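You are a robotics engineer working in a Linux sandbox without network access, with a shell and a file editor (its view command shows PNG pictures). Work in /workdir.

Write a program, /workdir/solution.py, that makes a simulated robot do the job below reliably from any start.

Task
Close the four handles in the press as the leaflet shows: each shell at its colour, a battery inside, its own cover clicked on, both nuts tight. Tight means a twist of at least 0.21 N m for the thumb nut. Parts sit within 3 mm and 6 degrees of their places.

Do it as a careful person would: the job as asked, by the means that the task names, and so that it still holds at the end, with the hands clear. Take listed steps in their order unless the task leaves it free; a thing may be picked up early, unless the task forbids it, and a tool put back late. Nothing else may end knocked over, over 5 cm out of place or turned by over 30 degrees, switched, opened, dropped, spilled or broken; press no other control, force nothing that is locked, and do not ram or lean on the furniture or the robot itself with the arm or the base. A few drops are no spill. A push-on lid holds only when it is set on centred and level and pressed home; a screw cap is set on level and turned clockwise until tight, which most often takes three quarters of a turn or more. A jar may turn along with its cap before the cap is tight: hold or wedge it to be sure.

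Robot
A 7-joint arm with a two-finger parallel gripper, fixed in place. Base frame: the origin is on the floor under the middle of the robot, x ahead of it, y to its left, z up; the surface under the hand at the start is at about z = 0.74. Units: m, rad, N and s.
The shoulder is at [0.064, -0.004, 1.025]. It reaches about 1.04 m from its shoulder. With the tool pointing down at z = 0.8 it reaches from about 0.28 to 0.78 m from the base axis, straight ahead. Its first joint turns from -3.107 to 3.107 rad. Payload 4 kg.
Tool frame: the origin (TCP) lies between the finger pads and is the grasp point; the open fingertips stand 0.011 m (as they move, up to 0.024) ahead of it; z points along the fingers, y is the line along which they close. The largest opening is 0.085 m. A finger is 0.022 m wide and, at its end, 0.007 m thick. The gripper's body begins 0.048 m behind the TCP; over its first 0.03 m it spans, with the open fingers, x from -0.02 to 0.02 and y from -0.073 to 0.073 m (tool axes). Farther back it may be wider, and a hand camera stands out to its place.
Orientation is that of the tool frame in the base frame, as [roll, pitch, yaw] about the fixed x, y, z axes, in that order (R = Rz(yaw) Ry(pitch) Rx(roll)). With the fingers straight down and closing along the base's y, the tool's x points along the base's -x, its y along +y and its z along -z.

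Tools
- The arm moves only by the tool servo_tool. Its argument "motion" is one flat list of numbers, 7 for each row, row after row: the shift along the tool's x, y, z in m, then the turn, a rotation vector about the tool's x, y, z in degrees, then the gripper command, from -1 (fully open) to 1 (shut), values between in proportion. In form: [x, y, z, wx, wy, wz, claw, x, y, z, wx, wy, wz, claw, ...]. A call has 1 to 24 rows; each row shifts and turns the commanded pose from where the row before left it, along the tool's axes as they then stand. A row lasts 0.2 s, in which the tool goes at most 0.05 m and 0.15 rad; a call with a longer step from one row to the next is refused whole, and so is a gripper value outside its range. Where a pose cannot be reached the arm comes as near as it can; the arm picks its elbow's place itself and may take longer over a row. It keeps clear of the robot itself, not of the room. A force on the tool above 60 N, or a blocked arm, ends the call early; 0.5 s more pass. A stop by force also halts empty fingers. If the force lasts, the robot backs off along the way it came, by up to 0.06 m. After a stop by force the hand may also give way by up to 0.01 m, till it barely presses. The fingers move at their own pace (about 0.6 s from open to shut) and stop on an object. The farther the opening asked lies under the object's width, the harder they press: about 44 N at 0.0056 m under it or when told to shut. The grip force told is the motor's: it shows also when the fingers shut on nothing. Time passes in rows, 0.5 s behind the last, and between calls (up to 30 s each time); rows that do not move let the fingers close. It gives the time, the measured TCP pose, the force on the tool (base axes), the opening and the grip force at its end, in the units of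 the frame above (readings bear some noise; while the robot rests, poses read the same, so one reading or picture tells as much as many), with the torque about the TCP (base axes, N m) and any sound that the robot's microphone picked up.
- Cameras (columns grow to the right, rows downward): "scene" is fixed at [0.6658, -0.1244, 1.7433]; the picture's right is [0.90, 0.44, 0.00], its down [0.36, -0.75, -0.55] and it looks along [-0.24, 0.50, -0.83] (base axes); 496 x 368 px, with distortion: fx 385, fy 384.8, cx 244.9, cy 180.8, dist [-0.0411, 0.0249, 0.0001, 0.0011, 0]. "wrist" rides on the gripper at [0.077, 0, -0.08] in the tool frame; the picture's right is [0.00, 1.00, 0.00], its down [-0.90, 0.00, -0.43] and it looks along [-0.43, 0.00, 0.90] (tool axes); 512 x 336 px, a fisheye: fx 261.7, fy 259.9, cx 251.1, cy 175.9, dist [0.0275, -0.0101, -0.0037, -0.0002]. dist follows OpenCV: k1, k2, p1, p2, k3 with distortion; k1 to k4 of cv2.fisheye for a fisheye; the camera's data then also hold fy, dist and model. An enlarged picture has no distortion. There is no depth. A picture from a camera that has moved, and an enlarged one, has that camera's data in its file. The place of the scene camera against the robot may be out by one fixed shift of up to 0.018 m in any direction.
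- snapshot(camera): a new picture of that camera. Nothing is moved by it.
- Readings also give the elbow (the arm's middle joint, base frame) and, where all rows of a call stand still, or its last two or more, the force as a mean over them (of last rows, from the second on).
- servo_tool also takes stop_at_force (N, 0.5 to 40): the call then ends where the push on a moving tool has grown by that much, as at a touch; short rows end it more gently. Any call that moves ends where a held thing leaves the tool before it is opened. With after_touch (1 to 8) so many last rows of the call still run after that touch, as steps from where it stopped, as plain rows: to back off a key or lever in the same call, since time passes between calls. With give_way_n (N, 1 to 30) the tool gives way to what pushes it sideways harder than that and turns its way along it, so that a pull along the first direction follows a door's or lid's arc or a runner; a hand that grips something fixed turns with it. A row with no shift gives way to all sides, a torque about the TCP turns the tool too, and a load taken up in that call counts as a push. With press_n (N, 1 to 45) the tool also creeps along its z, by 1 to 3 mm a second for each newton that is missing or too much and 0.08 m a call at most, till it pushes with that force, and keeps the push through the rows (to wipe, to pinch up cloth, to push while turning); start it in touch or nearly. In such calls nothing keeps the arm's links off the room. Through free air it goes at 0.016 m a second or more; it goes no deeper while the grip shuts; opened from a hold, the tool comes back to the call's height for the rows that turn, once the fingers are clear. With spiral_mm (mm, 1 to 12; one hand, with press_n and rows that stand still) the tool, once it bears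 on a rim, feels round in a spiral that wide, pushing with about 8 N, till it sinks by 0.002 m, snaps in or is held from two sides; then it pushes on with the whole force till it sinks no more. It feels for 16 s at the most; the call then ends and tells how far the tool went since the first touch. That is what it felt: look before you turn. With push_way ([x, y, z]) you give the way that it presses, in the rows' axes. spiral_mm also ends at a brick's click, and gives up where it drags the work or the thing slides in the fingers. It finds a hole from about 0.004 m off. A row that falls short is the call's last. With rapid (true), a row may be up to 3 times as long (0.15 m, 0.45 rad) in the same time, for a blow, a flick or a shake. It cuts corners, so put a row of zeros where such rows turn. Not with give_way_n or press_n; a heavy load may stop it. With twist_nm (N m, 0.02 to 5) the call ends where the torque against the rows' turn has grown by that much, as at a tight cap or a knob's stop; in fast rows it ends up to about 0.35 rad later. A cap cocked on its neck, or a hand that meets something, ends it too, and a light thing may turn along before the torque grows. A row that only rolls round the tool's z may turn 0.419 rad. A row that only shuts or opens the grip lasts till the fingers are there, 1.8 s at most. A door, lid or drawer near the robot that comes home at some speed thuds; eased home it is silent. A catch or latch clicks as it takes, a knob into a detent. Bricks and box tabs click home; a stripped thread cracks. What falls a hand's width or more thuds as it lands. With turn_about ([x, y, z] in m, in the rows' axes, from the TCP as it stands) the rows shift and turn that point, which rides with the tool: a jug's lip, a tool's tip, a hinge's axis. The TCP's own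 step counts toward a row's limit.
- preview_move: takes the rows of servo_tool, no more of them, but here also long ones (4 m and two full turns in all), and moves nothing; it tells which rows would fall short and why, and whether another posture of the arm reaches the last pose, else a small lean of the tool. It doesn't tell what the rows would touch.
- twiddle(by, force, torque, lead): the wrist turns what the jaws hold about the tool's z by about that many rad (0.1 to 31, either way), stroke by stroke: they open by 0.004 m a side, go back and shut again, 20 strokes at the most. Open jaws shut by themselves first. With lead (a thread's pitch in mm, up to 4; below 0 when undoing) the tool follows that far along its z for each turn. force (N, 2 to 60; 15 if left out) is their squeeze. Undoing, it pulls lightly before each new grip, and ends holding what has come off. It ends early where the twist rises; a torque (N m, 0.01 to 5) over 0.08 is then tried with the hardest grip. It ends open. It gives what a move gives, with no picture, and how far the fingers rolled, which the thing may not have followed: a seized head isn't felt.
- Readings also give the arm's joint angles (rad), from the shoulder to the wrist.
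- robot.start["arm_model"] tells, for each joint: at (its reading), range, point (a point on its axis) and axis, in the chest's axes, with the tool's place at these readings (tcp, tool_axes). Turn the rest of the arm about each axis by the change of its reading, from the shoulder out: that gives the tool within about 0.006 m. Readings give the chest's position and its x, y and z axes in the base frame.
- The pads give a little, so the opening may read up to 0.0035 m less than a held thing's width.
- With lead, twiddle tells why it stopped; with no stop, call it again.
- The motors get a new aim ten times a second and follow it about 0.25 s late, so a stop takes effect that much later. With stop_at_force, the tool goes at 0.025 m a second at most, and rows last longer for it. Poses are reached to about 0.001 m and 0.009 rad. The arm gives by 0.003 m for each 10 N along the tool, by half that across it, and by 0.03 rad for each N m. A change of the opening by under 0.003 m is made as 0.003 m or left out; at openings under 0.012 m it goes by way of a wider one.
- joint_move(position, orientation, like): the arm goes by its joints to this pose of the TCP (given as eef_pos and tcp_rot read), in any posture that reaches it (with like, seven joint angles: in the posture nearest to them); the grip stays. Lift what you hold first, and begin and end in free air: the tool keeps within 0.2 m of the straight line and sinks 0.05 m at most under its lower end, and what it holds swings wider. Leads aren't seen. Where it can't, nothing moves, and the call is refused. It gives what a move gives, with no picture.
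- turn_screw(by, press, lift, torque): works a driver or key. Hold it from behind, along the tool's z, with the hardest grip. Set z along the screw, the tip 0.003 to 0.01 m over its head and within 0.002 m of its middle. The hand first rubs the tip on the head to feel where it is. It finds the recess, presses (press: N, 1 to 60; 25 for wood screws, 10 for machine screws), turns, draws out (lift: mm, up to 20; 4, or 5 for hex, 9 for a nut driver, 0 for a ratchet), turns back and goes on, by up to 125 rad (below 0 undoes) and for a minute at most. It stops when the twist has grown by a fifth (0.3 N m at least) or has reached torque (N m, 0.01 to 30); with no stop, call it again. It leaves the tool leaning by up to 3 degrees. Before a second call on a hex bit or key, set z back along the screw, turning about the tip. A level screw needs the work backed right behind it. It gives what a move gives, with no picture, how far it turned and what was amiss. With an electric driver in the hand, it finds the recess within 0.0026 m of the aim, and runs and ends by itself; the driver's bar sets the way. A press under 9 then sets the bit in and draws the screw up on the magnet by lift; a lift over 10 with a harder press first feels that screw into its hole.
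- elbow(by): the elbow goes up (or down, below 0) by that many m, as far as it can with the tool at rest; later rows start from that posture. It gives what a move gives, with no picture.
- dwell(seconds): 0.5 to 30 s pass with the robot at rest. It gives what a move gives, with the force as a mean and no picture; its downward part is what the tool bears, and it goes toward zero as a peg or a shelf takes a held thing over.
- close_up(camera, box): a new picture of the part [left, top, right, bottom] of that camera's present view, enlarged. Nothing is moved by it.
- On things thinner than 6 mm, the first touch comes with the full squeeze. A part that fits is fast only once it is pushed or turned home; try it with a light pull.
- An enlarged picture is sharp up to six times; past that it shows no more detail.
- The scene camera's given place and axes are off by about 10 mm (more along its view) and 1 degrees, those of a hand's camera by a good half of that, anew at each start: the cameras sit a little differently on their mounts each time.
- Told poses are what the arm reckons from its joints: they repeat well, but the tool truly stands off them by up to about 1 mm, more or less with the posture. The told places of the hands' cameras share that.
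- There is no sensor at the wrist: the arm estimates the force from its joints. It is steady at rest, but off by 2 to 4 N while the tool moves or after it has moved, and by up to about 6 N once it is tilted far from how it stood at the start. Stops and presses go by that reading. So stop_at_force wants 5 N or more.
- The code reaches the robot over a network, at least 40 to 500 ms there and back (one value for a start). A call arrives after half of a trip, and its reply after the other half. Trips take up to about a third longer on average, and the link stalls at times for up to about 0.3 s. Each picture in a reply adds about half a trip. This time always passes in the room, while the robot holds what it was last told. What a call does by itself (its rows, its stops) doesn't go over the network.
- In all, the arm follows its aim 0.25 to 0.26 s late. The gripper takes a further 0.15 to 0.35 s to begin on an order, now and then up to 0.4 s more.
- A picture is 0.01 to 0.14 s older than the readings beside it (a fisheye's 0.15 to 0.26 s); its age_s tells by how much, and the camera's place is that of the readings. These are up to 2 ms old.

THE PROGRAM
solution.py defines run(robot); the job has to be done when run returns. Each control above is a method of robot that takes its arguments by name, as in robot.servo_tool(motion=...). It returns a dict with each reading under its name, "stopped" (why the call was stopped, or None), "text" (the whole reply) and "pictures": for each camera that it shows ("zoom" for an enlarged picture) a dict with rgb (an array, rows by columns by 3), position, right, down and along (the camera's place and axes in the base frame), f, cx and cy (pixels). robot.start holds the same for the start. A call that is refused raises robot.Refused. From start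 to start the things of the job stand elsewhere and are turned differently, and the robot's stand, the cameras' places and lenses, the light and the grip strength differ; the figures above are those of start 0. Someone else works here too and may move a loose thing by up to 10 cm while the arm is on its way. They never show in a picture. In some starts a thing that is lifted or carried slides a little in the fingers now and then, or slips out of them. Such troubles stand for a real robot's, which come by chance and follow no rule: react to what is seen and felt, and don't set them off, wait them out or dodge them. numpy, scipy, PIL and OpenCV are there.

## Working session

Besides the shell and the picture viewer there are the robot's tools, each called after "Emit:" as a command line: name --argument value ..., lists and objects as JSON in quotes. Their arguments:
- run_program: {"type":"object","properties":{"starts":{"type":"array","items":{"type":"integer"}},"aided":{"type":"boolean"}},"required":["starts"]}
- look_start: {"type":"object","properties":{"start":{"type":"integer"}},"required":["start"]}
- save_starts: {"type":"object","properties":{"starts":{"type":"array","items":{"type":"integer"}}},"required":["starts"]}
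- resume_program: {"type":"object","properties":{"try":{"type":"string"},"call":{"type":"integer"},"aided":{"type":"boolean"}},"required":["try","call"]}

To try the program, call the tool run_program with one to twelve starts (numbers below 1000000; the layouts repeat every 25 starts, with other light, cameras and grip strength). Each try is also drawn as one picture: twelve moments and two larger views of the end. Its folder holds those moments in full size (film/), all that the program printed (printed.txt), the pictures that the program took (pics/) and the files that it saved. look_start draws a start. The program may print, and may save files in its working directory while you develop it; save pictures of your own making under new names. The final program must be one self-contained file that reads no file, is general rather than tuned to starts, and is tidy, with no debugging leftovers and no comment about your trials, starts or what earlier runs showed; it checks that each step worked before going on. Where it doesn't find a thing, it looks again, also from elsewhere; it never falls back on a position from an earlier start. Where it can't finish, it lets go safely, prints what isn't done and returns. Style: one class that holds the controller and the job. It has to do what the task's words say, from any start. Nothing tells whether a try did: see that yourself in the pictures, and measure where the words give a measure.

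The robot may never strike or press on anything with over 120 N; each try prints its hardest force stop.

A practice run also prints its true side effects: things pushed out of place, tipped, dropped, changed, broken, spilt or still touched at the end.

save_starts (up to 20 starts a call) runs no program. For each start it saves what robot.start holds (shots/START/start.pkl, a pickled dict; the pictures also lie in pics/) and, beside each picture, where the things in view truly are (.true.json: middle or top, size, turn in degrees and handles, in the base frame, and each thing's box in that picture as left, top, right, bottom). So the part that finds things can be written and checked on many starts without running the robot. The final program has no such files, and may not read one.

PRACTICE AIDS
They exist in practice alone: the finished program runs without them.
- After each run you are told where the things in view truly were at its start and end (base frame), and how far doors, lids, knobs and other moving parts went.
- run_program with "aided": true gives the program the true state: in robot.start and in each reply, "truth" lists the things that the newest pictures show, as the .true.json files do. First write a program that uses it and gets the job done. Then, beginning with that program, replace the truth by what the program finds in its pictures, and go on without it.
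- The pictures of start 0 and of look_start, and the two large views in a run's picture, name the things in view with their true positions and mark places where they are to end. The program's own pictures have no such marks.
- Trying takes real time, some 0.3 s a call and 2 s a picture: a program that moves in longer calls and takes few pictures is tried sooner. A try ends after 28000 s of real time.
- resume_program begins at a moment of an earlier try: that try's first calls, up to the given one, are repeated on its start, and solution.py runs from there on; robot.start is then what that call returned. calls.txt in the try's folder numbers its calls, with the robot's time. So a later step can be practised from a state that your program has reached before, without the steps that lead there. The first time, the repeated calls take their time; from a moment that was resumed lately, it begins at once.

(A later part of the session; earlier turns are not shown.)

```bash
cd /workdir && cat src/e_finding.py src/f_grasps.py
```

```text
# ---------------------------------------------------------------- finding things

def level(T):
    return pose(*T[:3, 3], rz=heading(T))


def refit_press(view, T, spread):
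    """The press's pose in one picture, from a guess that may be some way off."""
    T = rough_fit([view], PRESS, T, np.array([spread, spread, 1.5 * spread, 0, 0, spread / 4]), tries=400)
    return fine_fit([view], PRESS, T, [5, 5, 10, 1, 1, 2])


def find_press(view, window, half):
    """The press's pose if it shows in this window of a picture."""
    for _, T in proposals(view, [(PLATE, BRIGHT)], 180, window, half, 7, 5):
        fit = max((refit_press(view, T @ pose(rz=turn), 12) for turn in (0, 180)), key=lambda fit: fit.share)
        if fit.share > 0.82 and fit.shown > 0.3:
            return level(fit.pose)
    return None


def calibrate(views, press):
    """The wrist camera's true seat and the press's pose, from views of the press in several postures."""
    fits = [(view, refit_press(view, press, 16)) for view in views]
    fits = [(view, inv(view.pose) @ fit.pose) for view, fit in fits if fit.share > 0.7]
    if len(fits) < 4:
        return None

    def misfit(v):
        truly = moved(press @ pose(*v[:3], rz=v[3]), PLATE)
        return np.r_[np.ravel([moved(view.told @ pose(*v[4:]) @ seen, PLATE) - truly for view, seen in fits]), v[4:] / 20]

    v = least_squares(misfit, np.zeros(10), loss='soft_l1').x
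    views = [remounted(view, pose(*v[4:])) for view, _ in fits]
    fit = fine_fit(views, PRESS, press @ pose(*v[:3], rz=v[3]), [5, 5, 5, 0, 0, 2], mount_spread=[5, 5, 5, 1, 1, 1])
    return Item(press=fit.pose, mount=pose(*v[4:]) @ fit.mount) if fit.share > 0.75 else None


def find_leaflet(views, press):
    """The pose of the leaflet, which stands behind the press, and whether it was made out."""
    shape, guess = [(LEAFLET, BRIGHT)], press @ pose(170, 0, -PLATE_HEIGHT)
    views = [without(view, [moved(press, block(-75, 75, -179, 179, -PLATE_HEIGHT, 36))]) for view in views]
    T = rough_fit(views, shape, guess, np.array([70, 130, 0, 0, 0, 22]), blurs=(8, 4, 2), tries=2500)
    fit = fine_fit(views, shape, T, [10, 10, 0, 0, 0, 3])
    return fit.pose if fit.share > 0.5 else None


def hue_gap(a, b):
    return abs(wrap(a - b))


def patch(view, T, x0, x1, y0, y1, z):
    """Hue, saturation and value of a level rectangle on a thing."""
    return tint(colour_at(view, moved(T, lattice(x0, x1, y0, y1, z, z, min(x1 - x0, y1 - y0) / 3))))


def read_labels(views, press):
    """The colours of the four nests."""
    gaps = np.zeros((len(NEST_Y), len(HUES)))
    for view, (nest, y) in product(views, enumerate(NEST_Y)):
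        hue, saturation, _ = patch(view, press, -70, -62, y - 22, y + 22, 0)
        gaps[nest] += saturation * hue_gap(hue, np.array(list(HUES.values())))
    return [list(HUES)[k] for k in linear_sum_assignment(gaps)[1]]


def colour_of(view, kind, T):
    """The name of a thing's colour, or None if the colours there don't suit its kind."""
    if kind in ('shell', 'cover'):
        hue, saturation, _ = patch(view, T, -45, 15, -20, 20, KINDS[kind].size[2])
        name = min(HUES, key=lambda name: hue_gap(hue, HUES[name]))
        return name if saturation > 0.1 and hue_gap(hue, HUES[name]) < 40 else None
    if kind == 'battery':
        _, saturation, value = patch(view, T, -17, 17, -9, 9, 24)
        rim = [patch(view, T, -18, 18, y - 1, y + 1, 24)[2] for y in (-13.5, 13.5)]
        return 'black' if saturation < 0.25 and max(rim) < 0.9 * value and min(rim) < 0.75 * value else None
    if kind == 'bar':
        hue, saturation, value = patch(view, T, -140, 140, -7, 7, 17)
        ends = [s for s in SIDES if share_in_view(view, moved(T, disc(158 * s, 0, 17, 11))) == 1]
        holes = [patch(view, T, 158 * s - 2, 158 * s + 2, -2, 2, 17)[2] < 0.8 * value for s in ends]
        return 'red' if hue_gap(hue, 3) < 15 and saturation > 0.4 and holes and all(holes) else None
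    ring, top = (tint(colour_at(view, moved(T, disc(0, 0, 17, radius)))) for radius in (5, 11))
    return 'black' if hue_gap(ring[0], 42) < 25 and ring[1] > 0.15 and top[1] < 0.3 and top[2] < 1.1 * ring[2] else None


def obliqueness(view, T):
    return np.degrees(np.arctan2(apart(view.pose, T), view.pose[2, 3] - T[2, 3]))


def lying_spread(kind, shift, height, turn):
    """The spread of the pose of a thing that lies level."""
    return np.array([shift, shift, height, 0, 0, turn * {'nut': 0, 'bar': 0.3}.get(kind, 1)])


def follow(view, thing):
    """The fit of a thing that is looked for where it was last seen."""
    shape = KINDS[thing.kind].shape
    spread = lying_spread(thing.kind, 3, 0, 2) + [5 * (thing.kind == 'bar'), 0, 0, 0, 0, 0]
    T = rough_fit([view], shape, thing.pose, spread, blurs=(1.5, 1), tries=300)
    return fine_fit([view], shape, T, lying_spread(thing.kind, 3, 0.4, 2), reaches=(2.5, 2))


def find_things(view, kind, window, half):
    """The things of one kind that lie in a square window of the table."""
    spec, found = KINDS[kind], []
    step = max(pixel_size(view, window), 2.5 if kind == 'bar' else 1.2)
    offers = [offer for height in spec.stands
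              for offer in proposals(view, spec.shape, spec.turn, raised(window, height), half, step, 3 * spec.count + 3)]
    for score, T in sorted(offers, key=lambda offer: -offer[0]):
        if score < spec.score or obliqueness(view, T) > 45 or any(apart(T, t.pose) < spec.size[0] / 3 for t in found):
            continue
        fits = []
        for turn in (0, 180) if spec.turn == 360 else (0,):
            spread = lying_spread(kind, 2, 0, 3) + [spec.size[0] / 5, 0, 0, 0, 0, 0]
            start = rough_fit([view], spec.shape, T @ pose(rz=turn), spread, blurs=(1.2, 0.8), tries=400)
            fits.append(fine_fit([view], spec.shape, start, lying_spread(kind, 3, 0.4, 3), reaches=(2.5, 2)))
        fit = max(fits, key=lambda fit: fit.share)
        colour = colour_of(view, kind, fit.pose)
        if colour and fit.share > spec.share and fit.shown > (0.4 if kind == 'bar' else 0.85 if kind == 'battery' else 0.65):
            found.append(Item(kind=kind, colour=colour, pose=fit.pose, blur=pixel_size(view, fit.pose) / fit.shown ** 2,
                              state='loose', spoilt=[]))
            view = without(view, [body(kind, fit.pose)])
    return found


# ---------------------------------------------------------------- ways to take hold

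APPROACH = 60
HOLE_IN_SIGHT = 80


def grasp(x, y, height, turn, pitch, width, opening, cost, final):
    """A hold with the lowest corner of the fingertips at this height on the thing.

    A pitch lifts the camera's side of the hand. Only a final hold may bring a thing to its place."""
    middle = height + 11 * abs(np.sin(np.radians(pitch)))
    T = pose(x, y, middle, rz=turn) @ pose(ry=-pitch) @ DOWN @ pose(z=-fingertip(width))
    return Item(pose=T, height=height, width=width, opening=opening, final=final,
                cost=cost + abs(pitch) / 8 + max(20 + width - opening, 0) / 8)


@cache
def grasps(kind):
    """All holds on a kind of thing, the best first."""
    pitches = (0, 8, -8, 15, 22, 30, 38, 46, 52)
    holds = []
    if kind == 'shell':
        for x, height, turn, pitch, opening in product((-10, -20, -32, -40, 2, 14, 25), (9, 13, 16.5, 19), (0, 180),
                                                       pitches, (64, 56, 51)):
            holds.append(grasp(x, 0, height, turn, pitch, 44, opening, abs(x + 10) / 15 + (height - 9) ** 2 / 25 + turn / 90,
                               pitch < 20 and turn == 0))
        for pitch, turn in product(pitches[:7], (0, 180)):
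            shift = 6 * np.tan(np.radians(pitch)) * (1 - turn / 90)
            holds.append(grasp(-51.8, shift, 15, turn + 90, pitch, 1.5, 14, 6, False))
            holds += [grasp(x + shift, 21.2 * s, 15, turn, pitch, 1.5, 14, 7, False) for x, s in product((-10, -25), SIDES)]
    elif kind == 'battery':
        for x, height, turn, pitch, opening in product((0, -9, 9), (15, 11), (0, 180), pitches, (58, 50, 45)):
            holds.append(grasp(x, 0, height, turn, pitch, 38, opening, abs(x) / 6 + (15 - height) / 2, pitch < 20))
        for y, height, turn, pitch, opening in product((0, -6, 6), (12, 16), (-90, 90), pitches, (73, 65, 60)):
            holds.append(grasp(0, y, height, turn, pitch, 53, opening, 1 + abs(y) / 6 + (height - 12) / 2, False))
    elif kind == 'cover':
        for x, height, turn, pitch, opening in product((-5, -12, 4, -20), (-2, 0.6), (0, 180), pitches[:6], (62, 55, 51)):
            holds.append(grasp(x, 0, height, turn, pitch, 44, opening, abs(x + 5) / 10 + 2 * (height > 0) + turn / 90,
                               turn == 0))
    elif kind == 'bar':
        for x, turn, opening in product((0, -12, 12, -25, 25), (0, 180), (42, 32)):
            holds.append(grasp(x, 0, 5, turn, 0, 22, opening, abs(x) / 5, True))
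    else:
        for turn, height, pitch, opening in product(range(0, 360, 15), (3, 7), pitches, (52, 42)):
            holds.append(grasp(0, 0, height, turn, pitch, 32, opening, (height - 3) / 2, pitch == 0))
    return sorted(holds, key=lambda hold: hold.cost)


def alike(kind, T):
    """The poses in which a thing looks as it does at T."""
    return T @ pose(rz=np.arange(0, 360, KINDS[kind].turn or 15))


def workable(arm, T):
    """Whether the tool reaches T and can come down to it from above."""
    return reachable(arm, T) & reachable(arm, raised(T, APPROACH))


def twist_cost(arm, T):
    return (joint_angles(arm, T)[..., 6] / 2) ** 2


def hand_clears(ground, T, hold, opening):
    return all(headroom(ground, T, hand_points(span, 4)) > 0.5 for span in (hold.width, opening))


def release_pose(kind, place, hold):
    """The tool's pose for letting go. A battery is let go with the fingertips just over the shell's rim."""
    return raised(place @ hold, max(26.5 - moved(hold, hand_points(38, 4))[:, 2].min(), 0) if kind == 'battery' else 0)
```

```bash
cd /workdir && head -n 290 src/g_job.py
```

```text
# ---------------------------------------------------------------- the controller and the job

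class HandlePressJob:
    """Drives the robot through the leaflet's steps, checking each of them."""

    def __init__(self, robot):
        self.robot, self.state = robot, robot.start
        self.arm = arm_measures(robot.start)
        self.mount, self.bias = np.eye(4), np.zeros(3)
        self.aim = self.tool()
        self.camera = inv(self.aim) @ make_view(robot.start['pictures']['wrist']).told
        self.opening = FULLY_OPEN
        self.press = self.leaflet = self.held = None
        self.things, self.fixtures, self.table, self.nests = [], [], [], []
        self.snaps = 0

    # ------------------------------------------------------------ moving

    def tool(self):
        """The tool's measured pose."""
        T = pose(*1000 * np.array(self.state['eef_pos']) + self.bias)
        T[:3, :3] = Rotation.from_euler('xyz', self.state['tcp_rot']).as_matrix()
        return T

    def width(self):
        return 1000 * self.state['grip_width']

    def servo(self, poses=(), rest=0, **options):
        """Takes the tool through poses, a row for each, and rests. Gives the reason if it was stopped."""
        chain = [self.aim, *poses]
        chain += chain[-1:] * rest
        claw = 1 - 2 * self.opening / FULLY_OPEN
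        rows = [[*vector(inv(A) @ B) / [1000, 1000, 1000, 1, 1, 1], claw] for A, B in zip(chain, chain[1:])]
        for first in range(0, len(rows), 24):
            self.state = self.robot.servo_tool(motion=np.ravel(rows[first:first + 24]).tolist(), **options)
            self.snaps += 'snap' in str(self.state.get('heard'))
            if self.state['stopped']:
                self.aim = self.tool()
                return self.state['stopped']
        self.aim = chain[-1]
        return None

    def settle(self):
        """At rest in free air the commanded pose is where the tool is."""
        miss = vector(inv(self.aim) @ self.tool())
        if norm(miss[:3]) > 1.5 or norm(miss[3:]) > 0.7:
            self.aim = self.tool()

    def straight(self, T, rest=0, shift=ROW_SHIFT, **options):
        return self.servo(waypoints(route(self.arm, self.aim, T), shift), rest, **options)

    def swing(self, T):
        """Goes to T by the joints, into the posture with the elbow up."""
        try:
            self.state = self.robot.joint_move(position=((T[:3, 3] - self.bias) / 1000).tolist(),
                                               orientation=Rotation.from_matrix(T[:3, :3]).as_euler('xyz').tolist(),
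                                               like=joint_angles(self.arm, T).tolist())
        except self.robot.Refused:
            return False
        self.aim = T
        self.servo(rest=1)
        self.settle()
        return True

    def obstacles(self, but=None):
        return self.fixtures + [body(t.kind, t.pose) for t in self.things if t is not but and t.state != 'held']

    def moving_points(self):
        """Points on the hand and on what it holds."""
        if not self.held:
            return hand_points(self.opening, 8)
        x, y, z = KINDS[self.held.kind].size
        return np.vstack([hand_points(self.held.hold.width, 8),
                          moved(self.held.in_hand, lattice(-x / 2, x / 2, -y / 2, y / 2, 0, z, 8))])

    def over(self, T, least=APPROACH):
        """The lowest pose straight over T from which the hand and its load are free to travel."""
        ground, points = height_map(self.press, self.obstacles(), 10), self.moving_points()
        while least < 130 and headroom(ground, raised(T, least), points) < 10 and reachable(self.arm, raised(T, least + 4), 0.1):
            least += 4
        return raised(T, least)

    def travel(self, T):
        """Goes to T through free air by the lowest way that clears all that is known."""
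        ground, points = height_map(self.press, self.obstacles(), 10), self.moving_points()
        best = None
        for lift, pull in sorted(product((0, 20, 40, 70, 110), (0, 40, 90, 160)), key=sum):
            way = route(self.arm, self.aim, T, lift, pull)
            poses = waypoints(way, 10, 4)
            room = headroom(ground, np.array([self.aim, *poses]), points)
            lack = max(min(8, room[0] - 1, room[-1] - 1) - room.min(), 0) + np.sum(~reachable(self.arm, poses, 0.2))
            if best is None or lack < best[0]:
                best = lack, way
            if lack == 0:
                break
        stopped = self.servo(waypoints(best[1], CARRY_SHIFT if self.held else ROW_SHIFT), rest=2)
        if not stopped:
            self.settle()
        return stopped

    def set_fingers(self, opening):
        self.opening = opening
        self.servo(rest=3)

    # ------------------------------------------------------------ looking

    def look(self, at=None):
        """A picture from the wrist, enlarged round these points if any."""
        if at is None:
            picture = self.robot.snapshot(camera='wrist')['pictures']['wrist']
        else:
            lens = self.robot.start['pictures']['wrist']
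            uv = pixels(lens, moved(inv(self.tool() @ self.camera @ self.mount), at))
            limit = np.array(lens['rgb'].shape[1::-1])
            half = np.clip(np.ptp(uv, axis=0).max() / 2 + 12, 60, 145)
            centre = np.clip((uv.min(0) + uv.max(0)) / 2, half, limit - half)
            box = np.r_[centre - half, centre + half].astype(int).tolist()
            picture = self.robot.close_up(camera='wrist', box=box)['pictures']['zoom']
        view = make_view(picture, self.mount)
        view.tool = self.tool()
        grow = np.array([-1, 1, 0, 0, 0, 1])
        return without(view, [moved(view.tool, block(*b + grow)) for b in finger_blocks(self.width())])

    def viewpoint(self, target, distance, turn=0, pitch=15):
        """A reachable tool pose from which the wrist camera sees the target's origin clear of the fingers."""
        sight = CAMERA_PLACE + distance * np.array([-np.sin(0.35), 0, np.cos(0.35)])
        poses = (pose(*target[:3, 3], rz=bearing(self.arm, target) + turn) @ pose(ry=-pitch - np.array([0, 5, -8, 10, -15, 18, 25, 35]))
                 @ DOWN @ pose(*-sight))
        return poses[reachable(self.arm, poses).argmax()]

    def look_from(self, *viewpoint):
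        self.opening = FULLY_OPEN
        self.travel(self.viewpoint(*viewpoint))
        return self.look()

    def locate_press(self):
        """Finds the press and gives the wrist's picture of it from above."""
        level_with_plate = pose(z=TABLE_Z + PLATE_HEIGHT)
        guess = find_press(make_view(self.robot.start['pictures']['scene']), level_with_plate @ pose(400, 100), 650)
        sweep = [level_with_plate @ pose(rz=angle) @ pose(550) for angle in (45, 0, -45, 90, -90)]
        for target in ([] if guess is None else [guess]) + sweep:
            target = pose(*target[:2, 3], level_with_plate[2, 3])
            if self.swing(self.viewpoint(target, 370)):
                view = self.look()
                self.press = find_press(view, target, 330)
                if self.press is not None:
                    self.press[2, 3] = level_with_plate[2, 3]
                    return view
        raise RuntimeError('the press was not found')

    def survey(self):
        """Finds the press, the true seat of the wrist camera, the leaflet and the loose things."""
        views = [self.locate_press()]
        self.fixtures = press_bodies(self.press) + leaflet_bodies(self.press @ pose(130, 0, -PLATE_HEIGHT))
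        for spread in (1, 0.7, 1.2):
            for x, y, distance, turn, pitch in ((20, -330, 350, 0, 15), (0, -60, 210, -55, 0), (20, -50, 220, 0, 25),
                                                (0, 50, 200, 0, -5), (0, 60, 210, 55, 0), (20, 330, 350, 0, 15)):
                views.append(self.look_from(self.press @ pose(x, y * spread), distance, turn * spread, pitch))
            seat = calibrate(views, self.press)
            if seat:
                break
        else:
            raise RuntimeError('the press could not be measured')
        self.press, self.mount = seat.press, seat.mount
        self.align_readings(views)
        views = [remounted(view, self.mount) for view in views]
        self.nests = [Item(colour=colour, y=y, shell=self.press @ pose(0, y) @ SHELL_IN_NEST)
                      for colour, y in zip(read_labels(views, self.press), NEST_Y)]
        self.leaflet = find_leaflet(views, self.press)
        if self.leaflet is not None:
            self.fixtures = press_bodies(self.press) + leaflet_bodies(self.leaflet)
            self.table += [moved(self.leaflet, LEAFLET[:2])]
        self.table += [moved(self.press, PLATE)]
        for view in (views[-1], views[1], views[0]):
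            self.observe(view)
        self.search(lambda: all(len(self.loose(kind)) >= KINDS[kind].count for kind in KINDS))

    def align_readings(self, views):
        """Finds the fixed shift between the told poses of the tool and those of its camera."""
        terms = np.vstack([np.c_[np.eye(3), view.tool[:3, :3]] for view in views])
        shifts = np.concatenate([view.told[:3, 3] - view.tool[:3, 3] for view in views])
        self.bias, self.camera[:3, 3] = np.linalg.lstsq(terms, shifts, rcond=None)[0].reshape(2, 3)
        self.aim = pose(*self.bias) @ self.aim

    def loose(self, kind):
        return [thing for thing in self.things if thing.kind == kind and thing.state == 'loose']

    def forget(self, thing):
        thing.state = 'gone'
        self.things = [t for t in self.things if t is not thing]

    def observe(self, view):
        """Brings the list of loose things up to date with what a picture shows."""
        fixed = [moved(self.press, PLATE)] + [body(t.kind, t.pose) for t in self.things if t.state == 'placed']
        view = without(view, fixed + ([] if self.leaflet is None else [moved(self.leaflet, LEAFLET)]))
        for thing in [thing for kind in KINDS for thing in self.loose(kind)]:
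            spec = KINDS[thing.kind]
            shown = edge_points(view, spec.shape, thing.pose).shown
            if shown > 0.3 and obliqueness(view, thing.pose) < 42:
                fit, blur = follow(view, thing), pixel_size(view, thing.pose) / shown ** 2
                if fit.share > 0.85 * spec.share:
                    if blur < 1.2 * thing.blur and thing.kind != 'bar':
                        thing.pose, thing.blur = fit.pose, blur
                elif shown > 0.6:
                    self.forget(thing)
        table_z = self.press[2, 3] - PLATE_HEIGHT
        reach = (view.pose[2, 3] - table_z) / -view.pose[2, 2]
        window = pose(*(view.pose[:2, 3] + reach * view.pose[:2, 2]), table_z)
        for kind in KINDS:
            if sum(thing.kind == kind and thing.state == 'placed' for thing in self.things) < KINDS[kind].count:
                rest = without(view, [body(t.kind, t.pose, 1) for t in self.things])
                for thing in find_things(rest, kind, window, min(0.9 * reach, 330)):
                    self.take_note(thing)

    def take_note(self, thing):
        """Adds a thing that was newly seen, in place of what was known of it."""
        x, y, _ = moved(inv(self.press), thing.pose[:3, 3])[0]
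        if not (-330 < x < 330 and abs(y) < 640):
            return
        for old in self.loose(thing.kind):
            if apart(old.pose, thing.pose) < 25 or thing.colour != 'black' and old.colour == thing.colour:
                self.forget(old)
        self.things.append(thing)
        self.table.append(body(thing.kind, thing.pose))
        if thing.kind == 'cover' and thing.pose[2, 3] > self.press[2, 3] - 5:
            self.fixtures += rest_bodies(thing.pose)

    def wanted(self, kind):
        """The loose things of a kind that have a place to go to."""
        return [thing for thing in self.loose(kind) if self.place_for(thing)]

    def on_press(self, T):
        return (abs(moved(inv(self.press), T[:3, 3])[0, :2]) < PLATE[2, :2]).all()

    def look_round(self, T):
        self.observe(self.look_from(pose(*T[:2, 3], self.press[2, 3]), 270))

    def search(self, enough):
        """Looks over the table from more and more sides until enough is seen. Tells whether it was."""
        places = ((-150, 380), (-170, 130), (-170, -130), (-150, -380), (80, -400), (100, -140), (100, 140), (80, 400))
        for (distance, turn), place in product(((290, 0), (240, 40)), places):
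            if not enough():
                self.observe(self.look_from(self.press @ pose(*place), distance, turn))
        return bool(enough())

    # ------------------------------------------------------------ planning

    def place_for(self, thing):
        """The open place that a thing belongs in, or None."""
        places = {
            'shell': [(nest, nest.shell) for nest in self.nests if nest.colour == thing.colour],
            'battery': [(nest, nest.shell @ BATTERY_IN_SHELL) for nest in self.nests],
            'cover': [(nest, nest.shell @ COVER_ON_SHELL) for nest in self.nests if nest.colour == thing.colour],
            'bar': [(None, self.press @ BAR_ON_STUDS)],
            'nut': [(None, self.press @ pose(x, y, NUT_ON_TIP)) for x, y in STUDS],
        }
        placed = [t for t in self.things if t.kind == thing.kind and t.state == 'placed']
        for nest, T in places[thing.kind]:
            if all(apart(t.pose, T) > 20 for t in placed):
                return Item(nest=nest, pose=T)
        return None

    def delivery(self, kind, place, hold, posts):
        """The turn of its place into which a thing can be put with this hold, or None."""
        goals = alike(kind, place.pose)
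        tools = release_pose(kind, goals, hold.pose)
        for k in np.argsort(twist_cost(self.arm, tools))[:3]:
            if workable(self.arm, tools[k]) and hand_clears(posts, tools[k], hold, hold.width + 8):
                return goals[k]
        return None

    def plan(self, thing):
        """The best hold on a thing, and the pose that it can be brought to with it, if any."""
        holds, place = grasps(thing.kind), self.place_for(thing)
        tools = thing.pose @ np.array([hold.pose for hold in holds])
        costs = np.array([hold.cost for hold in holds]) + twist_cost(self.arm, tools)
        for spoilt in thing.spoilt:
            costs += 3 * np.array([norm(vector(inv(spoilt) @ hold.pose)) < 7 for hold in holds])
        costs[~workable(self.arm, tools)] = np.inf
        grounds = [height_map(self.press, self.obstacles(but=thing), margin) for margin in (1, 2, 4, 7)]
        posts = height_map(self.press, press_bodies(self.press), 2)
        best = Item(cost=np.inf)
        for k in np.argsort(costs):
            if costs[k] >= best.cost:
                break
            hold = holds[k]
            room = sum(1 for _ in takewhile(lambda ground: hand_clears(ground, tools[k], hold, hold.opening), grounds))
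            cost = costs[k] + (np.inf, 9, 3.5, 0.7, 0)[room]
            if cost < best.cost:
                goal = self.delivery(thing.kind, place, hold, posts) if hold.final else None
```

```bash
cd /workdir && tail -n +291 src/g_job.py; cat my/build.sh my/dev_log.py my/rs.py; cat my/dev.py my/cases.py
```

```text
                cost += 6 * (goal is None)
                if cost < best.cost:
                    best = Item(thing=thing, hold=hold, place=place, goal=goal, cost=cost)
        return best

    def free_spot(self, thing):
        """A spot on the table where the held thing can be set down and then be taken in a better hold."""
        x, y, turn = np.meshgrid(np.arange(-260, 140, 15), np.arange(-510, 511, 15), np.arange(0, 360, 20))
        spots = self.press @ pose(x.ravel(), y.ravel(), -PLATE_HEIGHT, rz=turn.ravel())
        hold = Item(pose=inv(thing.in_hand), width=thing.hold.width)
        again = next(hold for hold in grasps(thing.kind) if hold.height > 0)
        spots = spots[workable(self.arm, spots @ hold.pose) & workable(self.arm, raised(spots @ again.pose, 25))]
        known = cv2.convexHull(np.float32(np.vstack(self.table)[:, :2]))
        costs = (norm(spots[:, :2, 3] - thing.pose[:2, 3], axis=1) / 200 + norm(spots[:, :2, 3] - self.press[:2, 3], axis=1) / 300
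                 + twist_cost(self.arm, spots @ hold.pose) + twist_cost(self.arm, spots @ again.pose))
        spots = spots[np.argsort(costs)]
        length, width, _ = KINDS[thing.kind].size
        foot = lattice(-length / 2, length / 2, -width / 2, width / 2, 1, 1, 10)
        for margin, overhang in ((12, 0), (8, 10), (5, 20), (3, 30)):
            ground = height_map(self.press, self.obstacles(), margin)
            for spot in spots[headroom(ground, spots, foot) > 0]:
                if (all(cv2.pointPolygonTest(known, corner[:2].tolist(), True) > -overhang for corner in body(thing.kind, spot))
                        and hand_clears(ground, spot @ hold.pose, hold, hold.width + 12)
                        and hand_clears(ground, spot @ again.pose, again, again.opening)):
                    return spot
        return None

    # ------------------------------------------------------------ taking and putting

    def raise_elbow(self):
        """Brings the elbow back up if it has drifted to the side."""
        if abs(self.state['joint angles'][2]) > 0.4:
            self.state = self.robot.elbow(by=0.3)
            self.servo(rest=1)
            self.settle()

    def take(self, plan):
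        """Looks at a thing from close by, grips and lifts it. Gives the plan that was followed, or None."""
        thing = plan.thing
        self.opening = max(plan.hold.opening, 56)
        toward_hole = pose(HOLE_IN_SIGHT if thing.kind == 'bar' else 0)
        if self.travel(self.over(thing.pose @ plan.hold.pose @ toward_hole)):
            return None
        self.raise_elbow()
        view = self.look()
        self.observe(view)
        fit = follow(view, thing)
        if (thing.state != 'loose' or fit.share < 0.8 * KINDS[thing.kind].share
                or thing.kind == 'bar' and not colour_of(view, 'bar', fit.pose)):
            self.forget(thing)
            self.look_round(thing.pose)
            return None
        thing.pose = fit.pose
        plan = self.plan(thing)
        if plan.cost == np.inf:
            return None
        hold, T = plan.hold, thing.pose @ plan.hold.pose
        start = self.over(T)
        if norm(vector(inv(self.aim) @ start)) > 12:
            self.travel(start)
        if abs(self.opening - hold.opening) > 8:
            self.set_fingers(hold.opening)
        self.opening = hold.opening
        thing.spoilt.append(hold.pose)
        self.straight(raised(T, KINDS[thing.kind].size[2] - hold.height + 8), rest=1)
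        self.straight(T, stop_at_force=12)
        if self.tool()[2, 3] < T[2, 3] + 3:
            self.set_fingers(0)
            if abs(self.width() - hold.width) < 3.5:
                x, _, z = (inv(T) @ self.tool())[:3, 3]
                thing.state, thing.hold, thing.in_hand, self.held = 'held', hold, pose(-x, 0, -z) @ inv(hold.pose), thing
                self.straight(self.over(T, 35), shift=20)
                return plan if self.holding() else None
            self.set_fingers(hold.opening)
        self.straight(start, rest=1)
        self.settle()
        self.look_round(thing.pose)
        return None

    def holding(self):
        """Whether the thing is still in the fingers. If not, it is forgotten and the hand gets clear."""
        if self.held and (abs(self.width() - self.held.hold.width) > 4 or 'left' in (self.state['stopped'] or '')):
            self.lose()
        return self.held is not None

    def lose(self):
        self.forget(self.held)
        self.held = None
        self.set_fingers(min(self.width() + 10, FULLY_OPEN))
        self.straight(self.over(self.aim, 20))
        self.look_round(self.aim)

    def measure_in_hand(self, view):
        """Measures how the held thing sits in the fingers. Tells whether it was made out."""
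        thing, pivot = self.held, self.held.hold.pose @ pose(z=fingertip(self.held.hold.width) - 6)
        shape, T = close_shape(thing.kind), view.tool @ thing.in_hand
        free = np.array({'bar': (0, 1, 0, 1, 0, 1), 'nut': (1, 1, 1, 1, 1, 0)}.get(thing.kind, (1,) * 6))
        spread = free * [3, 0.5, 2, 0.7, 3, 0.7]
        fits = [fine_fit([view], shape, T, spread, reaches=(6, 4, 3), pivot=pivot)]
        if fits[0].share < 0.95:
            for wide in (1, 2.5):
                start = rough_fit([view], shape, T, wide * free * [6, 0.4, 4, 0, 8, 0.4], (6, 3, 1.5), 3000, pivot)
                fits.append(fine_fit([view], shape, start, spread, reaches=(6, 4, 3), pivot=pivot))
        fit = max(fits, key=lambda fit: fit.share)
        if fit.share > 0.55:
            thing.in_hand = inv(view.tool) @ fit.pose
        return fit.share > 0.55

    def press_shift(self, view):
        """How far the press seems shifted from this posture, as a pose to put before what is known of it."""
        near = [body(t.kind, view.tool @ t.in_hand if t.state == 'held' else t.pose, 1) for t in self.things]
        fit = fine_fit([without(view, near)], PRESS, self.press, [0.7, 0.7, 0.5, 0, 0, 0.15], reaches=(5, 3, 2.5))
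        return fit.pose @ inv(self.press) if fit.share > 0.6 and apart(fit.pose, self.press) < 1.1 else np.eye(4)

    def look_at_place(self, kind, goal):
        around = moved(level(goal), lattice(-45, 45, -45, 45, 0, 0, 45))
        return self.look(np.vstack([around] + ([body(kind, self.tool() @ self.held.in_hand)] if self.held else [])
                                   + [body(kind, goal)]))

    def release(self, T, gap=8):
        """Opens the fingers on the held thing, which is then at T, and lifts the hand clear."""
        thing, self.held = self.held, None
        thing.state, thing.pose, thing.spoilt = 'loose', T, []
        self.set_fingers(thing.hold.width + gap)
        self.straight(self.over(self.aim, 45), rest=2, shift=25)
        self.settle()

    def set_aside(self):
        """Sets the held thing down on a free spot of the table."""
        thing = self.held
        spot = self.free_spot(thing)
        if spot is None:
            spot = level(thing.pose)
        self.travel(self.over(spot @ inv(thing.in_hand), 25))
        if not self.holding():
            return
        self.measure_in_hand(self.look(body(thing.kind, self.tool() @ thing.in_hand)))
        T = spot @ inv(thing.in_hand)
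        if not reachable(self.arm, T, 0.15) or slant(T @ inv(self.aim)) > 12:
            T = pose(*spot[:3, 3] - (self.aim @ thing.in_hand)[:3, 3]) @ self.aim
        self.straight(raised(T, 20))
        self.straight(raised(T, -4), stop_at_force=7)
        if self.holding():
            self.release(spot, 12)
            thing.blur = np.inf

    def insert(self, goal):
        """Brings the held thing into its place, feeling for the bottom. Tells whether it got there."""
        thing = self.held
        kind = thing.kind
        entry, slack = {'shell': (38, 2.5), 'battery': (18, 2.5), 'cover': (12, 4.5), 'bar': (25, 3), 'nut': (4, 2.5)}[kind]
        for nudge in (0,) if kind == 'bar' else (0, 0, 0.8, -0.8):
            self.travel(self.over(release_pose(kind, goal, inv(thing.in_hand)), entry + 8))
            if not self.holding():
                return False
            view = self.look_at_place(kind, goal)
            if not self.measure_in_hand(view):
                return False
            hold = Item(pose=inv(thing.in_hand), width=thing.hold.width)
            T = release_pose(kind, self.press_shift(view) @ goal @ pose(nudge), hold.pose)
            posts = height_map(self.press, press_bodies(self.press), 0)
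            if not reachable(self.arm, T, 0.15) or not hand_clears(posts, raised(T, 1.5), hold, hold.width + 6):
                return False
            start = self.aim
            self.straight(raised(T, entry), rest=2, shift=15)
            self.straight(raised(T, 0 if kind == 'battery' else -3), stop_at_force=7 if kind == 'nut' else 11)
            for _ in range(3):
                if kind == 'bar' and self.tool()[2, 3] > T[2, 3] + slack:
                    self.servo(rest=3, press_n=10, spiral_mm=4)
            if not self.holding():
                return False
            if self.tool()[2, 3] < T[2, 3] + slack:
                return True
            self.straight(raised(self.aim, start[2, 3] - self.aim[2, 3]), rest=1, shift=20)
            self.settle()
        return False

    def inspect(self, kind, goal):
        """Where a thing that should be at the goal is seen, as the press is known. None if it isn't seen."""
        view = self.look_at_place(kind, goal)
        shift, shape = self.press_shift(view), close_shape(kind)
        spread = np.array({'bar': (0, 1, 1.5, 0, 1, 0.5), 'nut': (0.15, 0.15, 1.5, 0, 0, 0)}.get(kind, (1.5, 1, 1.5, 1, 2, 1.5)))
        fits = [fine_fit([view], shape, shift @ goal, spread, reaches=(6, 4, 3))]
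        for height, wide in ((0, np.array([3, 2, 0, 0, 0, 2])), (6, 5)):
            if max(fit.share for fit in fits) < (0.95 if kind in ('battery', 'nut') else 0.8):
                start = rough_fit([view], shape, raised(shift @ goal, height), wide * spread, (6, 3, 1.5), 4000)
                fits.append(fine_fit([view], shape, start, 2 * spread, reaches=(6, 4, 3)))
        fit = max(fits, key=lambda fit: fit.share)
        return inv(shift) @ fit.pose if fit.share > 0.55 else None

    def sits(self, thing, goal):
        """Whether the thing is seen to sit in its place. Notes where it is."""
        T = self.inspect(thing.kind, goal)
        if T is None:
            self.forget(thing)
            return False
        thing.pose = T
        play, height = {'battery': (5, 2.5), 'cover': (2.8, 4), 'bar': (2.8, 4), 'nut': (2.8, 1.5)}.get(thing.kind, (2.8, 2.5))
        return apart(T, goal) < play and abs(T[2, 3] - goal[2, 3]) < height and slant(T) < 4

    # ------------------------------------------------------------ the steps of the leaflet

    def touch(self, point):
        """Sets the shut fingertips down on a point."""
        T = pose(*point[:3, 3], rz=heading(self.press)) @ DOWN @ pose(z=-fingertip(0))
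        self.set_fingers(0)
        self.straight(raised(T, 10))
        self.straight(raised(T, -2), stop_at_force=7)

    def rise(self, height):
        self.aim = self.tool()
        self.straight(raised(self.aim, height), rest=2, shift=25)
        self.settle()

    def centre(self, battery, goal):
        """Draws a battery to the middle of its pocket with the fingertips. Tells whether it lies there."""
        for _ in range(3):
            if apart(battery.pose, goal) > 1.6:
                self.touch(raised(battery.pose, 24))
                self.servo(rest=3, press_n=8)
                self.servo([pose(*1.1 * (goal - battery.pose)[:2, 3]) @ self.aim], rest=2, press_n=8)
                self.rise(45)
                self.set_fingers(48)
                if not self.sits(battery, goal):
                    return False
        return True

    def click(self, goal):
        """Presses a cover home with the fingertips. Tells whether it clicked."""
        self.touch(goal @ pose(-8, 0, 6))
        for force in (18, 30, 45):
            if not self.snaps:
                self.servo(rest=8, press_n=force)
        self.rise(60)
        return self.snaps > 0

    def turn_nut(self):
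        """Turns the nut between the fingers for a minute at most and lifts the hand. Tells whether it grew tight."""
        self.state = self.robot.twiddle(by=31, force=15, torque=NUT_TORQUE, lead=1.25)
        tight = 'torque' in (self.state['stopped'] or '')
        self.opening = 48
        self.rise(45)
        roll = np.degrees(self.state['joint angles'][6])
        self.servo(self.aim @ pose(rz=np.linspace(0, roll, 24)[1:]), rest=1)
        self.raise_elbow()
        return tight

    def tighten(self, nut, goal):
        """Screws a nut that stands on its stud down. Tells whether it is tight and seen to bear on the bar."""
        hold, tight = grasps('nut')[0], False
        tools = alike('nut', goal) @ hold.pose
        T = tools[twist_cost(self.arm, tools).argmin()]
        for _ in range(8):
            self.opening = hold.opening
            self.travel(self.over(T, 50))
            down = self.sits(nut, goal)
            if nut.state == 'gone' or tight and down:
                return down
            self.straight(raised(T, 30))
            self.straight(raised(T, max(nut.pose[2, 3] - goal[2, 3], 0) + 1), stop_at_force=12)
            tight = self.turn_nut()
        raise RuntimeError('a nut would not screw down')

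    def fit_one(self, plan):
        """Takes one thing to its place, or to a spot from which it can be, and checks the outcome."""
        plan = self.take(plan)
        if not plan:
            return
        thing, goal = plan.thing, plan.goal
        self.snaps = 0
        if goal is None or not self.insert(goal):
            if self.held:
                self.set_aside()
            return
        if thing.kind == 'nut':
            thing.state, thing.pose, self.held = 'placed', goal, None
            self.turn_nut()
            done = self.tighten(thing, raised(goal, NUT_ON_BAR - NUT_ON_TIP))
        else:
            self.release(goal)
            done = self.sits(thing, goal)
            if done and thing.kind == 'battery':
                done = self.centre(thing, goal)
            if done and thing.kind == 'cover':
                done = self.click(goal)
        if done:
            thing.state = 'placed'
            if thing.kind == 'shell':
                x, y = np.clip((inv(goal) @ thing.pose)[:2, 3], -0.7, 0.7)
                plan.place.nest.shell = goal @ pose(x, y)

    def missing(self, kind):
        return KINDS[kind].count - sum(thing.kind == kind and thing.state == 'placed' for thing in self.things)

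    def fit_all(self, kind):
        for _ in range(4 * KINDS[kind].count + 6):
            if not self.missing(kind):
                return
            if not self.search(lambda: self.wanted(kind)):
                raise RuntimeError(f'a {kind} was not found')
            astray = [thing for thing in self.wanted(kind) if self.on_press(thing.pose)]
            plan = min(map(self.plan, astray or self.wanted(kind)), key=lambda plan: plan.cost)
            if plan.cost == np.inf:
                raise RuntimeError(f'no hold was found on a {kind}')
            self.fit_one(plan)
        if self.missing(kind):
            raise RuntimeError(f'a {kind} could not be put in its place')

    def run(self):
        try:
            self.survey()
            for kind in KINDS:
                self.fit_all(kind)
            for nut in [thing for thing in self.things if thing.kind == 'nut' and thing.state == 'placed']:
                self.tighten(nut, level(nut.pose))
            print('Done: four handles are closed and clamped, and both nuts are tight.')
        except (RuntimeError, self.robot.Refused) as trouble:
            print(f'Stopped, as {trouble}. Not done:', ', '.join(f'{self.missing(kind)} x {kind}' for kind in KINDS if self.missing(kind)))
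            if self.held:
                self.set_aside()
        if self.press is not None:
            self.opening = FULLY_OPEN
            self.travel(self.viewpoint(self.press @ pose(-120), 300))


def run(robot):
    HandlePressJob(robot).run()
#!/bin/sh
cd /workdir; if [ "$1" = final ]; then cat src/*.py > solution.py; else cat src/*.py my/dev_log.py > solution.py; fi; python3 -B -c "import ast;ast.parse(open('solution.py').read())"; wc -l solution.py


# ================= development logging (never part of the final program)
import time as _time, traceback as _tb, pickle as _pk
np.set_printoptions(precision=1, suppress=True, linewidth=200)
_log = open('log.txt', 'w')
_S = Item(n=0, t=0, depth=0, job=None, truth=None, cpu=0)
def L(*a):
    print(f'{_S.n:4d} {_S.t:6.1f} ' + '  ' * _S.depth + ' '.join(str(x) for x in a), file=_log, flush=True)
def _rel(T):
    j = _S.job
    if T is None: return None
    if j is None or j.press is None: return vector(T)
    P = inv(j.press) @ T
    if P[2, 2] < 0: P = P @ DOWN
    h = heading(P)
    return np.r_[P[:3, 3], vector(pose(rz=-h) @ P)[3:5], h]
def _s(x):
    if isinstance(x, np.ndarray) and x.shape == (4, 4): return str(_rel(x))
    if isinstance(x, Item):
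        if hasattr(x, 'lens'): return 'view'
        if hasattr(x, 'kind'): return f'<{x.colour} {x.kind} {x.state} {_rel(x.pose)}>'
        if hasattr(x, 'thing'): return f'plan({_s(x.thing)} hold={vector(x.hold.pose @ DOWN)} h={x.hold.height} open={x.hold.opening} goal={x.goal is not None} cost={x.cost:.1f})'
        if hasattr(x, 'cost'): return 'noplan'
    if isinstance(x, float): return f'{x:.2f}'
    return str(x)[:120]
class _Proxy:
    def __init__(s, r): s.r = r; s.start = r.start; s.Refused = r.Refused
    def __getattr__(s, name):
        f = getattr(s.r, name)
        def g(**k):
            try: o = f(**k)
            except Exception as e:
                _S.n += 1; L('REFUSED', name, str(e)[:300]); raise
            _S.n += 1; _S.t = o.get('time', _S.t)
            if o.get('truth'): _S.truth = o['truth']
            kk = {a: b for a, b in k.items() if a not in ('motion', 'position', 'orientation', 'like', 'camera')}
            if 'eef_pos' in o:
                T = pose(*1000 * np.array(o['eef_pos']) + _S.job.bias); T[:3, :3] = Rotation.from_euler('xyz', o['tcp_rot']).as_matrix()
                L('.', name[:5], len(k.get('motion', [])) // 7 or '', kk or '', _rel(T), f"w={1000*o['grip_width']:.1f} F={np.array(o['contact_force'])} q3={o['joint angles'][2]:.2f} q7={o['joint angles'][6]:.2f}",
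                  *[f'{a}={o[a]}' for a in o if o[a] is not None and a not in ('time','eef_pos','tcp_rot','contact_force','moment','grip_width','grip_force','joint angles','elbow','chest position','chest axes','text','pictures','truth',"joints allow a turn about the tool's z of",'mean force','stops so far')])
            else: L('.', name, kk or '')
            return o
        return g
def _wrap(name):
    f = getattr(HandlePressJob, name)
    def g(self, *a, **k):
        quiet = name in ('plan', 'holding', 'press_shift', 'free_spot', 'measure_in_hand', 'inspect', 'take_note', 'forget', 'observe')
        if not quiet: L('>', name, *map(_s, a))
        _S.depth += 1; t = _time.process_time()
        before = self.held.in_hand if name == 'measure_in_hand' else None
        try: o = f(self, *a, **k)
        finally: _S.depth -= 1
        t = f'({_time.process_time() - t:.1f}s)'
        if name == 'holding':
            if not o: L('! NOT HOLDING')
        elif name == 'press_shift': L('press_shift', vector(inv(self.press) @ o @ self.press))
        elif name == 'measure_in_hand':
            L('in_hand', o, 'change', vector(inv(before) @ self.held.in_hand), 'vs plan', vector(self.held.hold.pose @ self.held.in_hand), _last[0], t)
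            _draw(a[0], [(KINDS[self.held.kind].shape, a[0].tool @ self.held.in_hand)], 'hand')
        elif name == 'inspect':
            L('inspect', a[0], None if o is None else vector(inv(a[1]) @ o), _last[0], t)
            if o is not None: _draw(_last[1], [(KINDS[a[0]].shape, o)], 'seat')
        elif name in ('take_note', 'forget'): L(name, _s(a[0]))
        elif name == 'observe': L('observe', t, {k: len(self.loose(k)) for k in KINDS})
        else: L('<', name, _s(o), t)
        return o
    setattr(HandlePressJob, name, g)
_last = [None, None]
_ff = fine_fit
def fine_fit(views, *a, **k):
    o = _ff(views, *a, **k); _last[0] = f'share={o.share:.2f} shown={o.shown:.2f}'; _last[1] = views[0]
    return o
def _draw(v, items, tag):
    im = np.ascontiguousarray(v.lens['rgb'][:, :, ::-1]).copy()
    for shape, T in items:
        for P, c in shape:
            cv2.polylines(im, [np.int32(project(v, moved(T, outline(v, P, T, 3))) * 16)], True, (0, 0, 255), 1, cv2.LINE_AA, 4)
    cv2.imwrite(f'o_{_S.n:03d}_{tag}.jpg', im)
for _n in DEV_WRAP if 'DEV_WRAP' in globals() else ('survey search plan free_spot measure_bar take holding lose measure_in_hand press_shift release set_aside insert inspect sits click centre tighten fit_one observe take_note forget swing').split():
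    if hasattr(HandlePressJob, _n): _wrap(_n)
def _dump(job, name): _pk.dump({k: v for k, v in vars(job).items() if k not in ('robot', 'state', 'survey')}, open(name, 'wb'))
def _saver(name):
    f = getattr(HandlePressJob, name)
    def g(self, *a, **k):
        _dump(self, f's_{_S.n:03d}.pkl'); return f(self, *a, **k)
    setattr(HandlePressJob, name, g)
_saver('fit_one')
def run(robot):
    if 'RESUME' in globals():
        import base64, zlib
        job = HandlePressJob.__new__(HandlePressJob); job.robot, job.state = _Proxy(robot), robot.start
        vars(job).update(_pk.loads(zlib.decompress(base64.b64decode(RESUME)))); _S.job = job; _S.n = RESUME_N
        st = dict(robot.start); st['pictures'] = {'wrist': vars(job).pop('_lens')}; job.robot.start = st
        if RESUME_END: job.aim = job.tool(); job.opening = job.width()
        job.survey = lambda: None
    else:
        job = HandlePressJob(_Proxy(robot)); _S.job = job
    try: TEST(job) if 'TEST' in globals() else job.run()
    except Exception:
        L(_tb.format_exc()); print(_tb.format_exc()[-600:])
    finally:
        L('press', None if job.press is None else vector(job.press), 'mount', vector(job.mount), 'bias', job.bias)
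        for t in job.things: L(_s(t))
        _dump(job, 'job.pkl')
# rs.py RUN N [test.py] : build a solution that goes on from call N of RUN (state s_N.pkl, else the end state)
import sys,os,pickle,zlib,base64,glob,json,cv2,numpy as np
run,n=sys.argv[1],int(sys.argv[2]);d=f'/workdir/runs/{run}'
f=f'{d}/s_{n:03d}.pkl';end=not os.path.exists(f)
st=pickle.load(open(f'{d}/job.pkl' if end else f,'rb'))
if '_lens' not in st:
    r=d
    p=sorted(glob.glob(f'{d}/pics/*wrist.json'))[0];lens=json.load(open(p));lens['rgb']=np.zeros_like(cv2.imread(p[:-5]+'.png'));st['_lens']=lens
os.system('/workdir/my/build.sh')
with open('/workdir/solution.py','a') as o:
    o.write(f'\nRESUME={base64.b64encode(zlib.compress(pickle.dumps(st)))!r}\nRESUME_N={n}\nRESUME_END={end}\n')
    if len(sys.argv)>3: o.write(open(sys.argv[3]).read())
print('end state' if end else 'saved state')
import sys,time,pickle,json,glob,re
sys.dont_write_bytecode=True
for f in sorted(glob.glob('/workdir/src/*.py')): exec(compile(open(f).read(),f,'exec'))
np.set_printoptions(precision=2,suppress=True,linewidth=190)
def truth(s):
    th={}
    for c in('scene','wrist'):
        for t in json.load(open(f'/workdir/shots/{s%25}/pics/000_{c}.true.json'))['things']: th[(t['name'],tuple(t['centre']))]=t
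    o=[]
    for t in th.values():
        k=[k for k in KINDS if k in t['name'].replace('cover rest','')]
        if k: o.append(Item(kind=k[0],name=t['name'],pose=pose(*np.array(t['centre'][:2])*1e3,t['foot_top_z'][0]*1e3,rz=t['yaw'])))
    return o
def fingers(v,tool,w):
    grow=np.array([-1,1,0,0,0,1]);return without(v,[moved(tool,block(*b+grow)) for b in finger_blocks(w)])
def draw(v,items,scale=2):
    im=cv2.resize(np.ascontiguousarray(v.lens['rgb'][:,:,::-1]),None,fx=scale,fy=scale,interpolation=cv2.INTER_CUBIC)
    h=cv2.resize(v.hidden,None,fx=scale,fy=scale,interpolation=cv2.INTER_NEAREST);im[h>0]=im[h>0]*0.7+np.array([60,0,0])
    for shape,T in items:
        for P,c in shape:
            uv=(project(v,moved(T,outline(v,P,T,3)))+0.5)*scale-0.5
            cv2.polylines(im,[np.int32(uv*16)],True,(0,0,255),1,cv2.LINE_AA,4)
    return im
from mont import mont
import os
def load_pic(f):
    p=json.load(open(f[:-4]+'.json')); p['rgb']=cv2.imread(f)[:,:,::-1].copy(); return p
def looks(run):
    """call number in log.txt -> picture file"""
    ns=[int(l.split()[0]) for l in open(f'/workdir/runs/{run}/log.txt') if ' . snapshot' in l or ' . close_up' in l]
    fs=sorted((f for f in glob.glob(f'/workdir/runs/{run}/pics/*.png') if not os.path.basename(f).startswith('000')),key=lambda f:int(os.path.basename(f).split('_')[0]))
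    assert len(ns)==len(fs),(len(ns),len(fs))
    return dict(zip(ns,fs))
def job(run): return Item(**pickle.load(open(f'/workdir/runs/{run}/job.pkl','rb')))
def view_at(run,n): return make_view(load_pic(looks(run)[n]),job(run).mount)
from dev import *
def cases(kind=None):
    o=[]
    for f in sorted(glob.glob('/workdir/runs/*/case_*.pkl')):
        c=Item(**pickle.load(open(f,'rb')));c.name=f.split('/')[-2].split('start')[1]+'_'+f[-5]
        if kind and c.kind!=kind: continue
        c.job=Item(**c.job);c.views=[fingers(make_view(v.lens,c.job.mount),v.tool,85) for v in c.views];o.append(c)
    return o
def crop(v,P,size=200):
    uv=project(v,P);c=(uv.min(0)+uv.max(0))/2;h=np.ptp(uv,axis=0).max()/2
    M=np.array([[size/2/h,0,size/2-c[0]*size/2/h],[0,size/2/h,size/2-c[1]*size/2/h]])
    return cv2.warpAffine(np.ascontiguousarray(v.lens['rgb'][:,:,::-1]),M,(size,size),flags=cv2.INTER_CUBIC),M
def label_(im,s): cv2.putText(im,s,(2,12),0,0.42,(0,255,255),1);return im
if __name__=='__main__':
    ims=[]
    for c in cases():
        if c.kind not in sys.argv[1:]: continue
        t=c.truth;r={'nut':35,'battery':45,'bar':120}.get(c.kind,65)
        at=pose(*np.array(t['centre'])*1e3) if t else c.at
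        ims.append(label_(crop(c.views[2],moved(at,block(-r,r,-r,r,0,0))*1.0,200)[0],f"{c.name} {c.colour[:3]} {t and t['tilt']}"))
    mont(ims,'/tmp/m.png',7)
```

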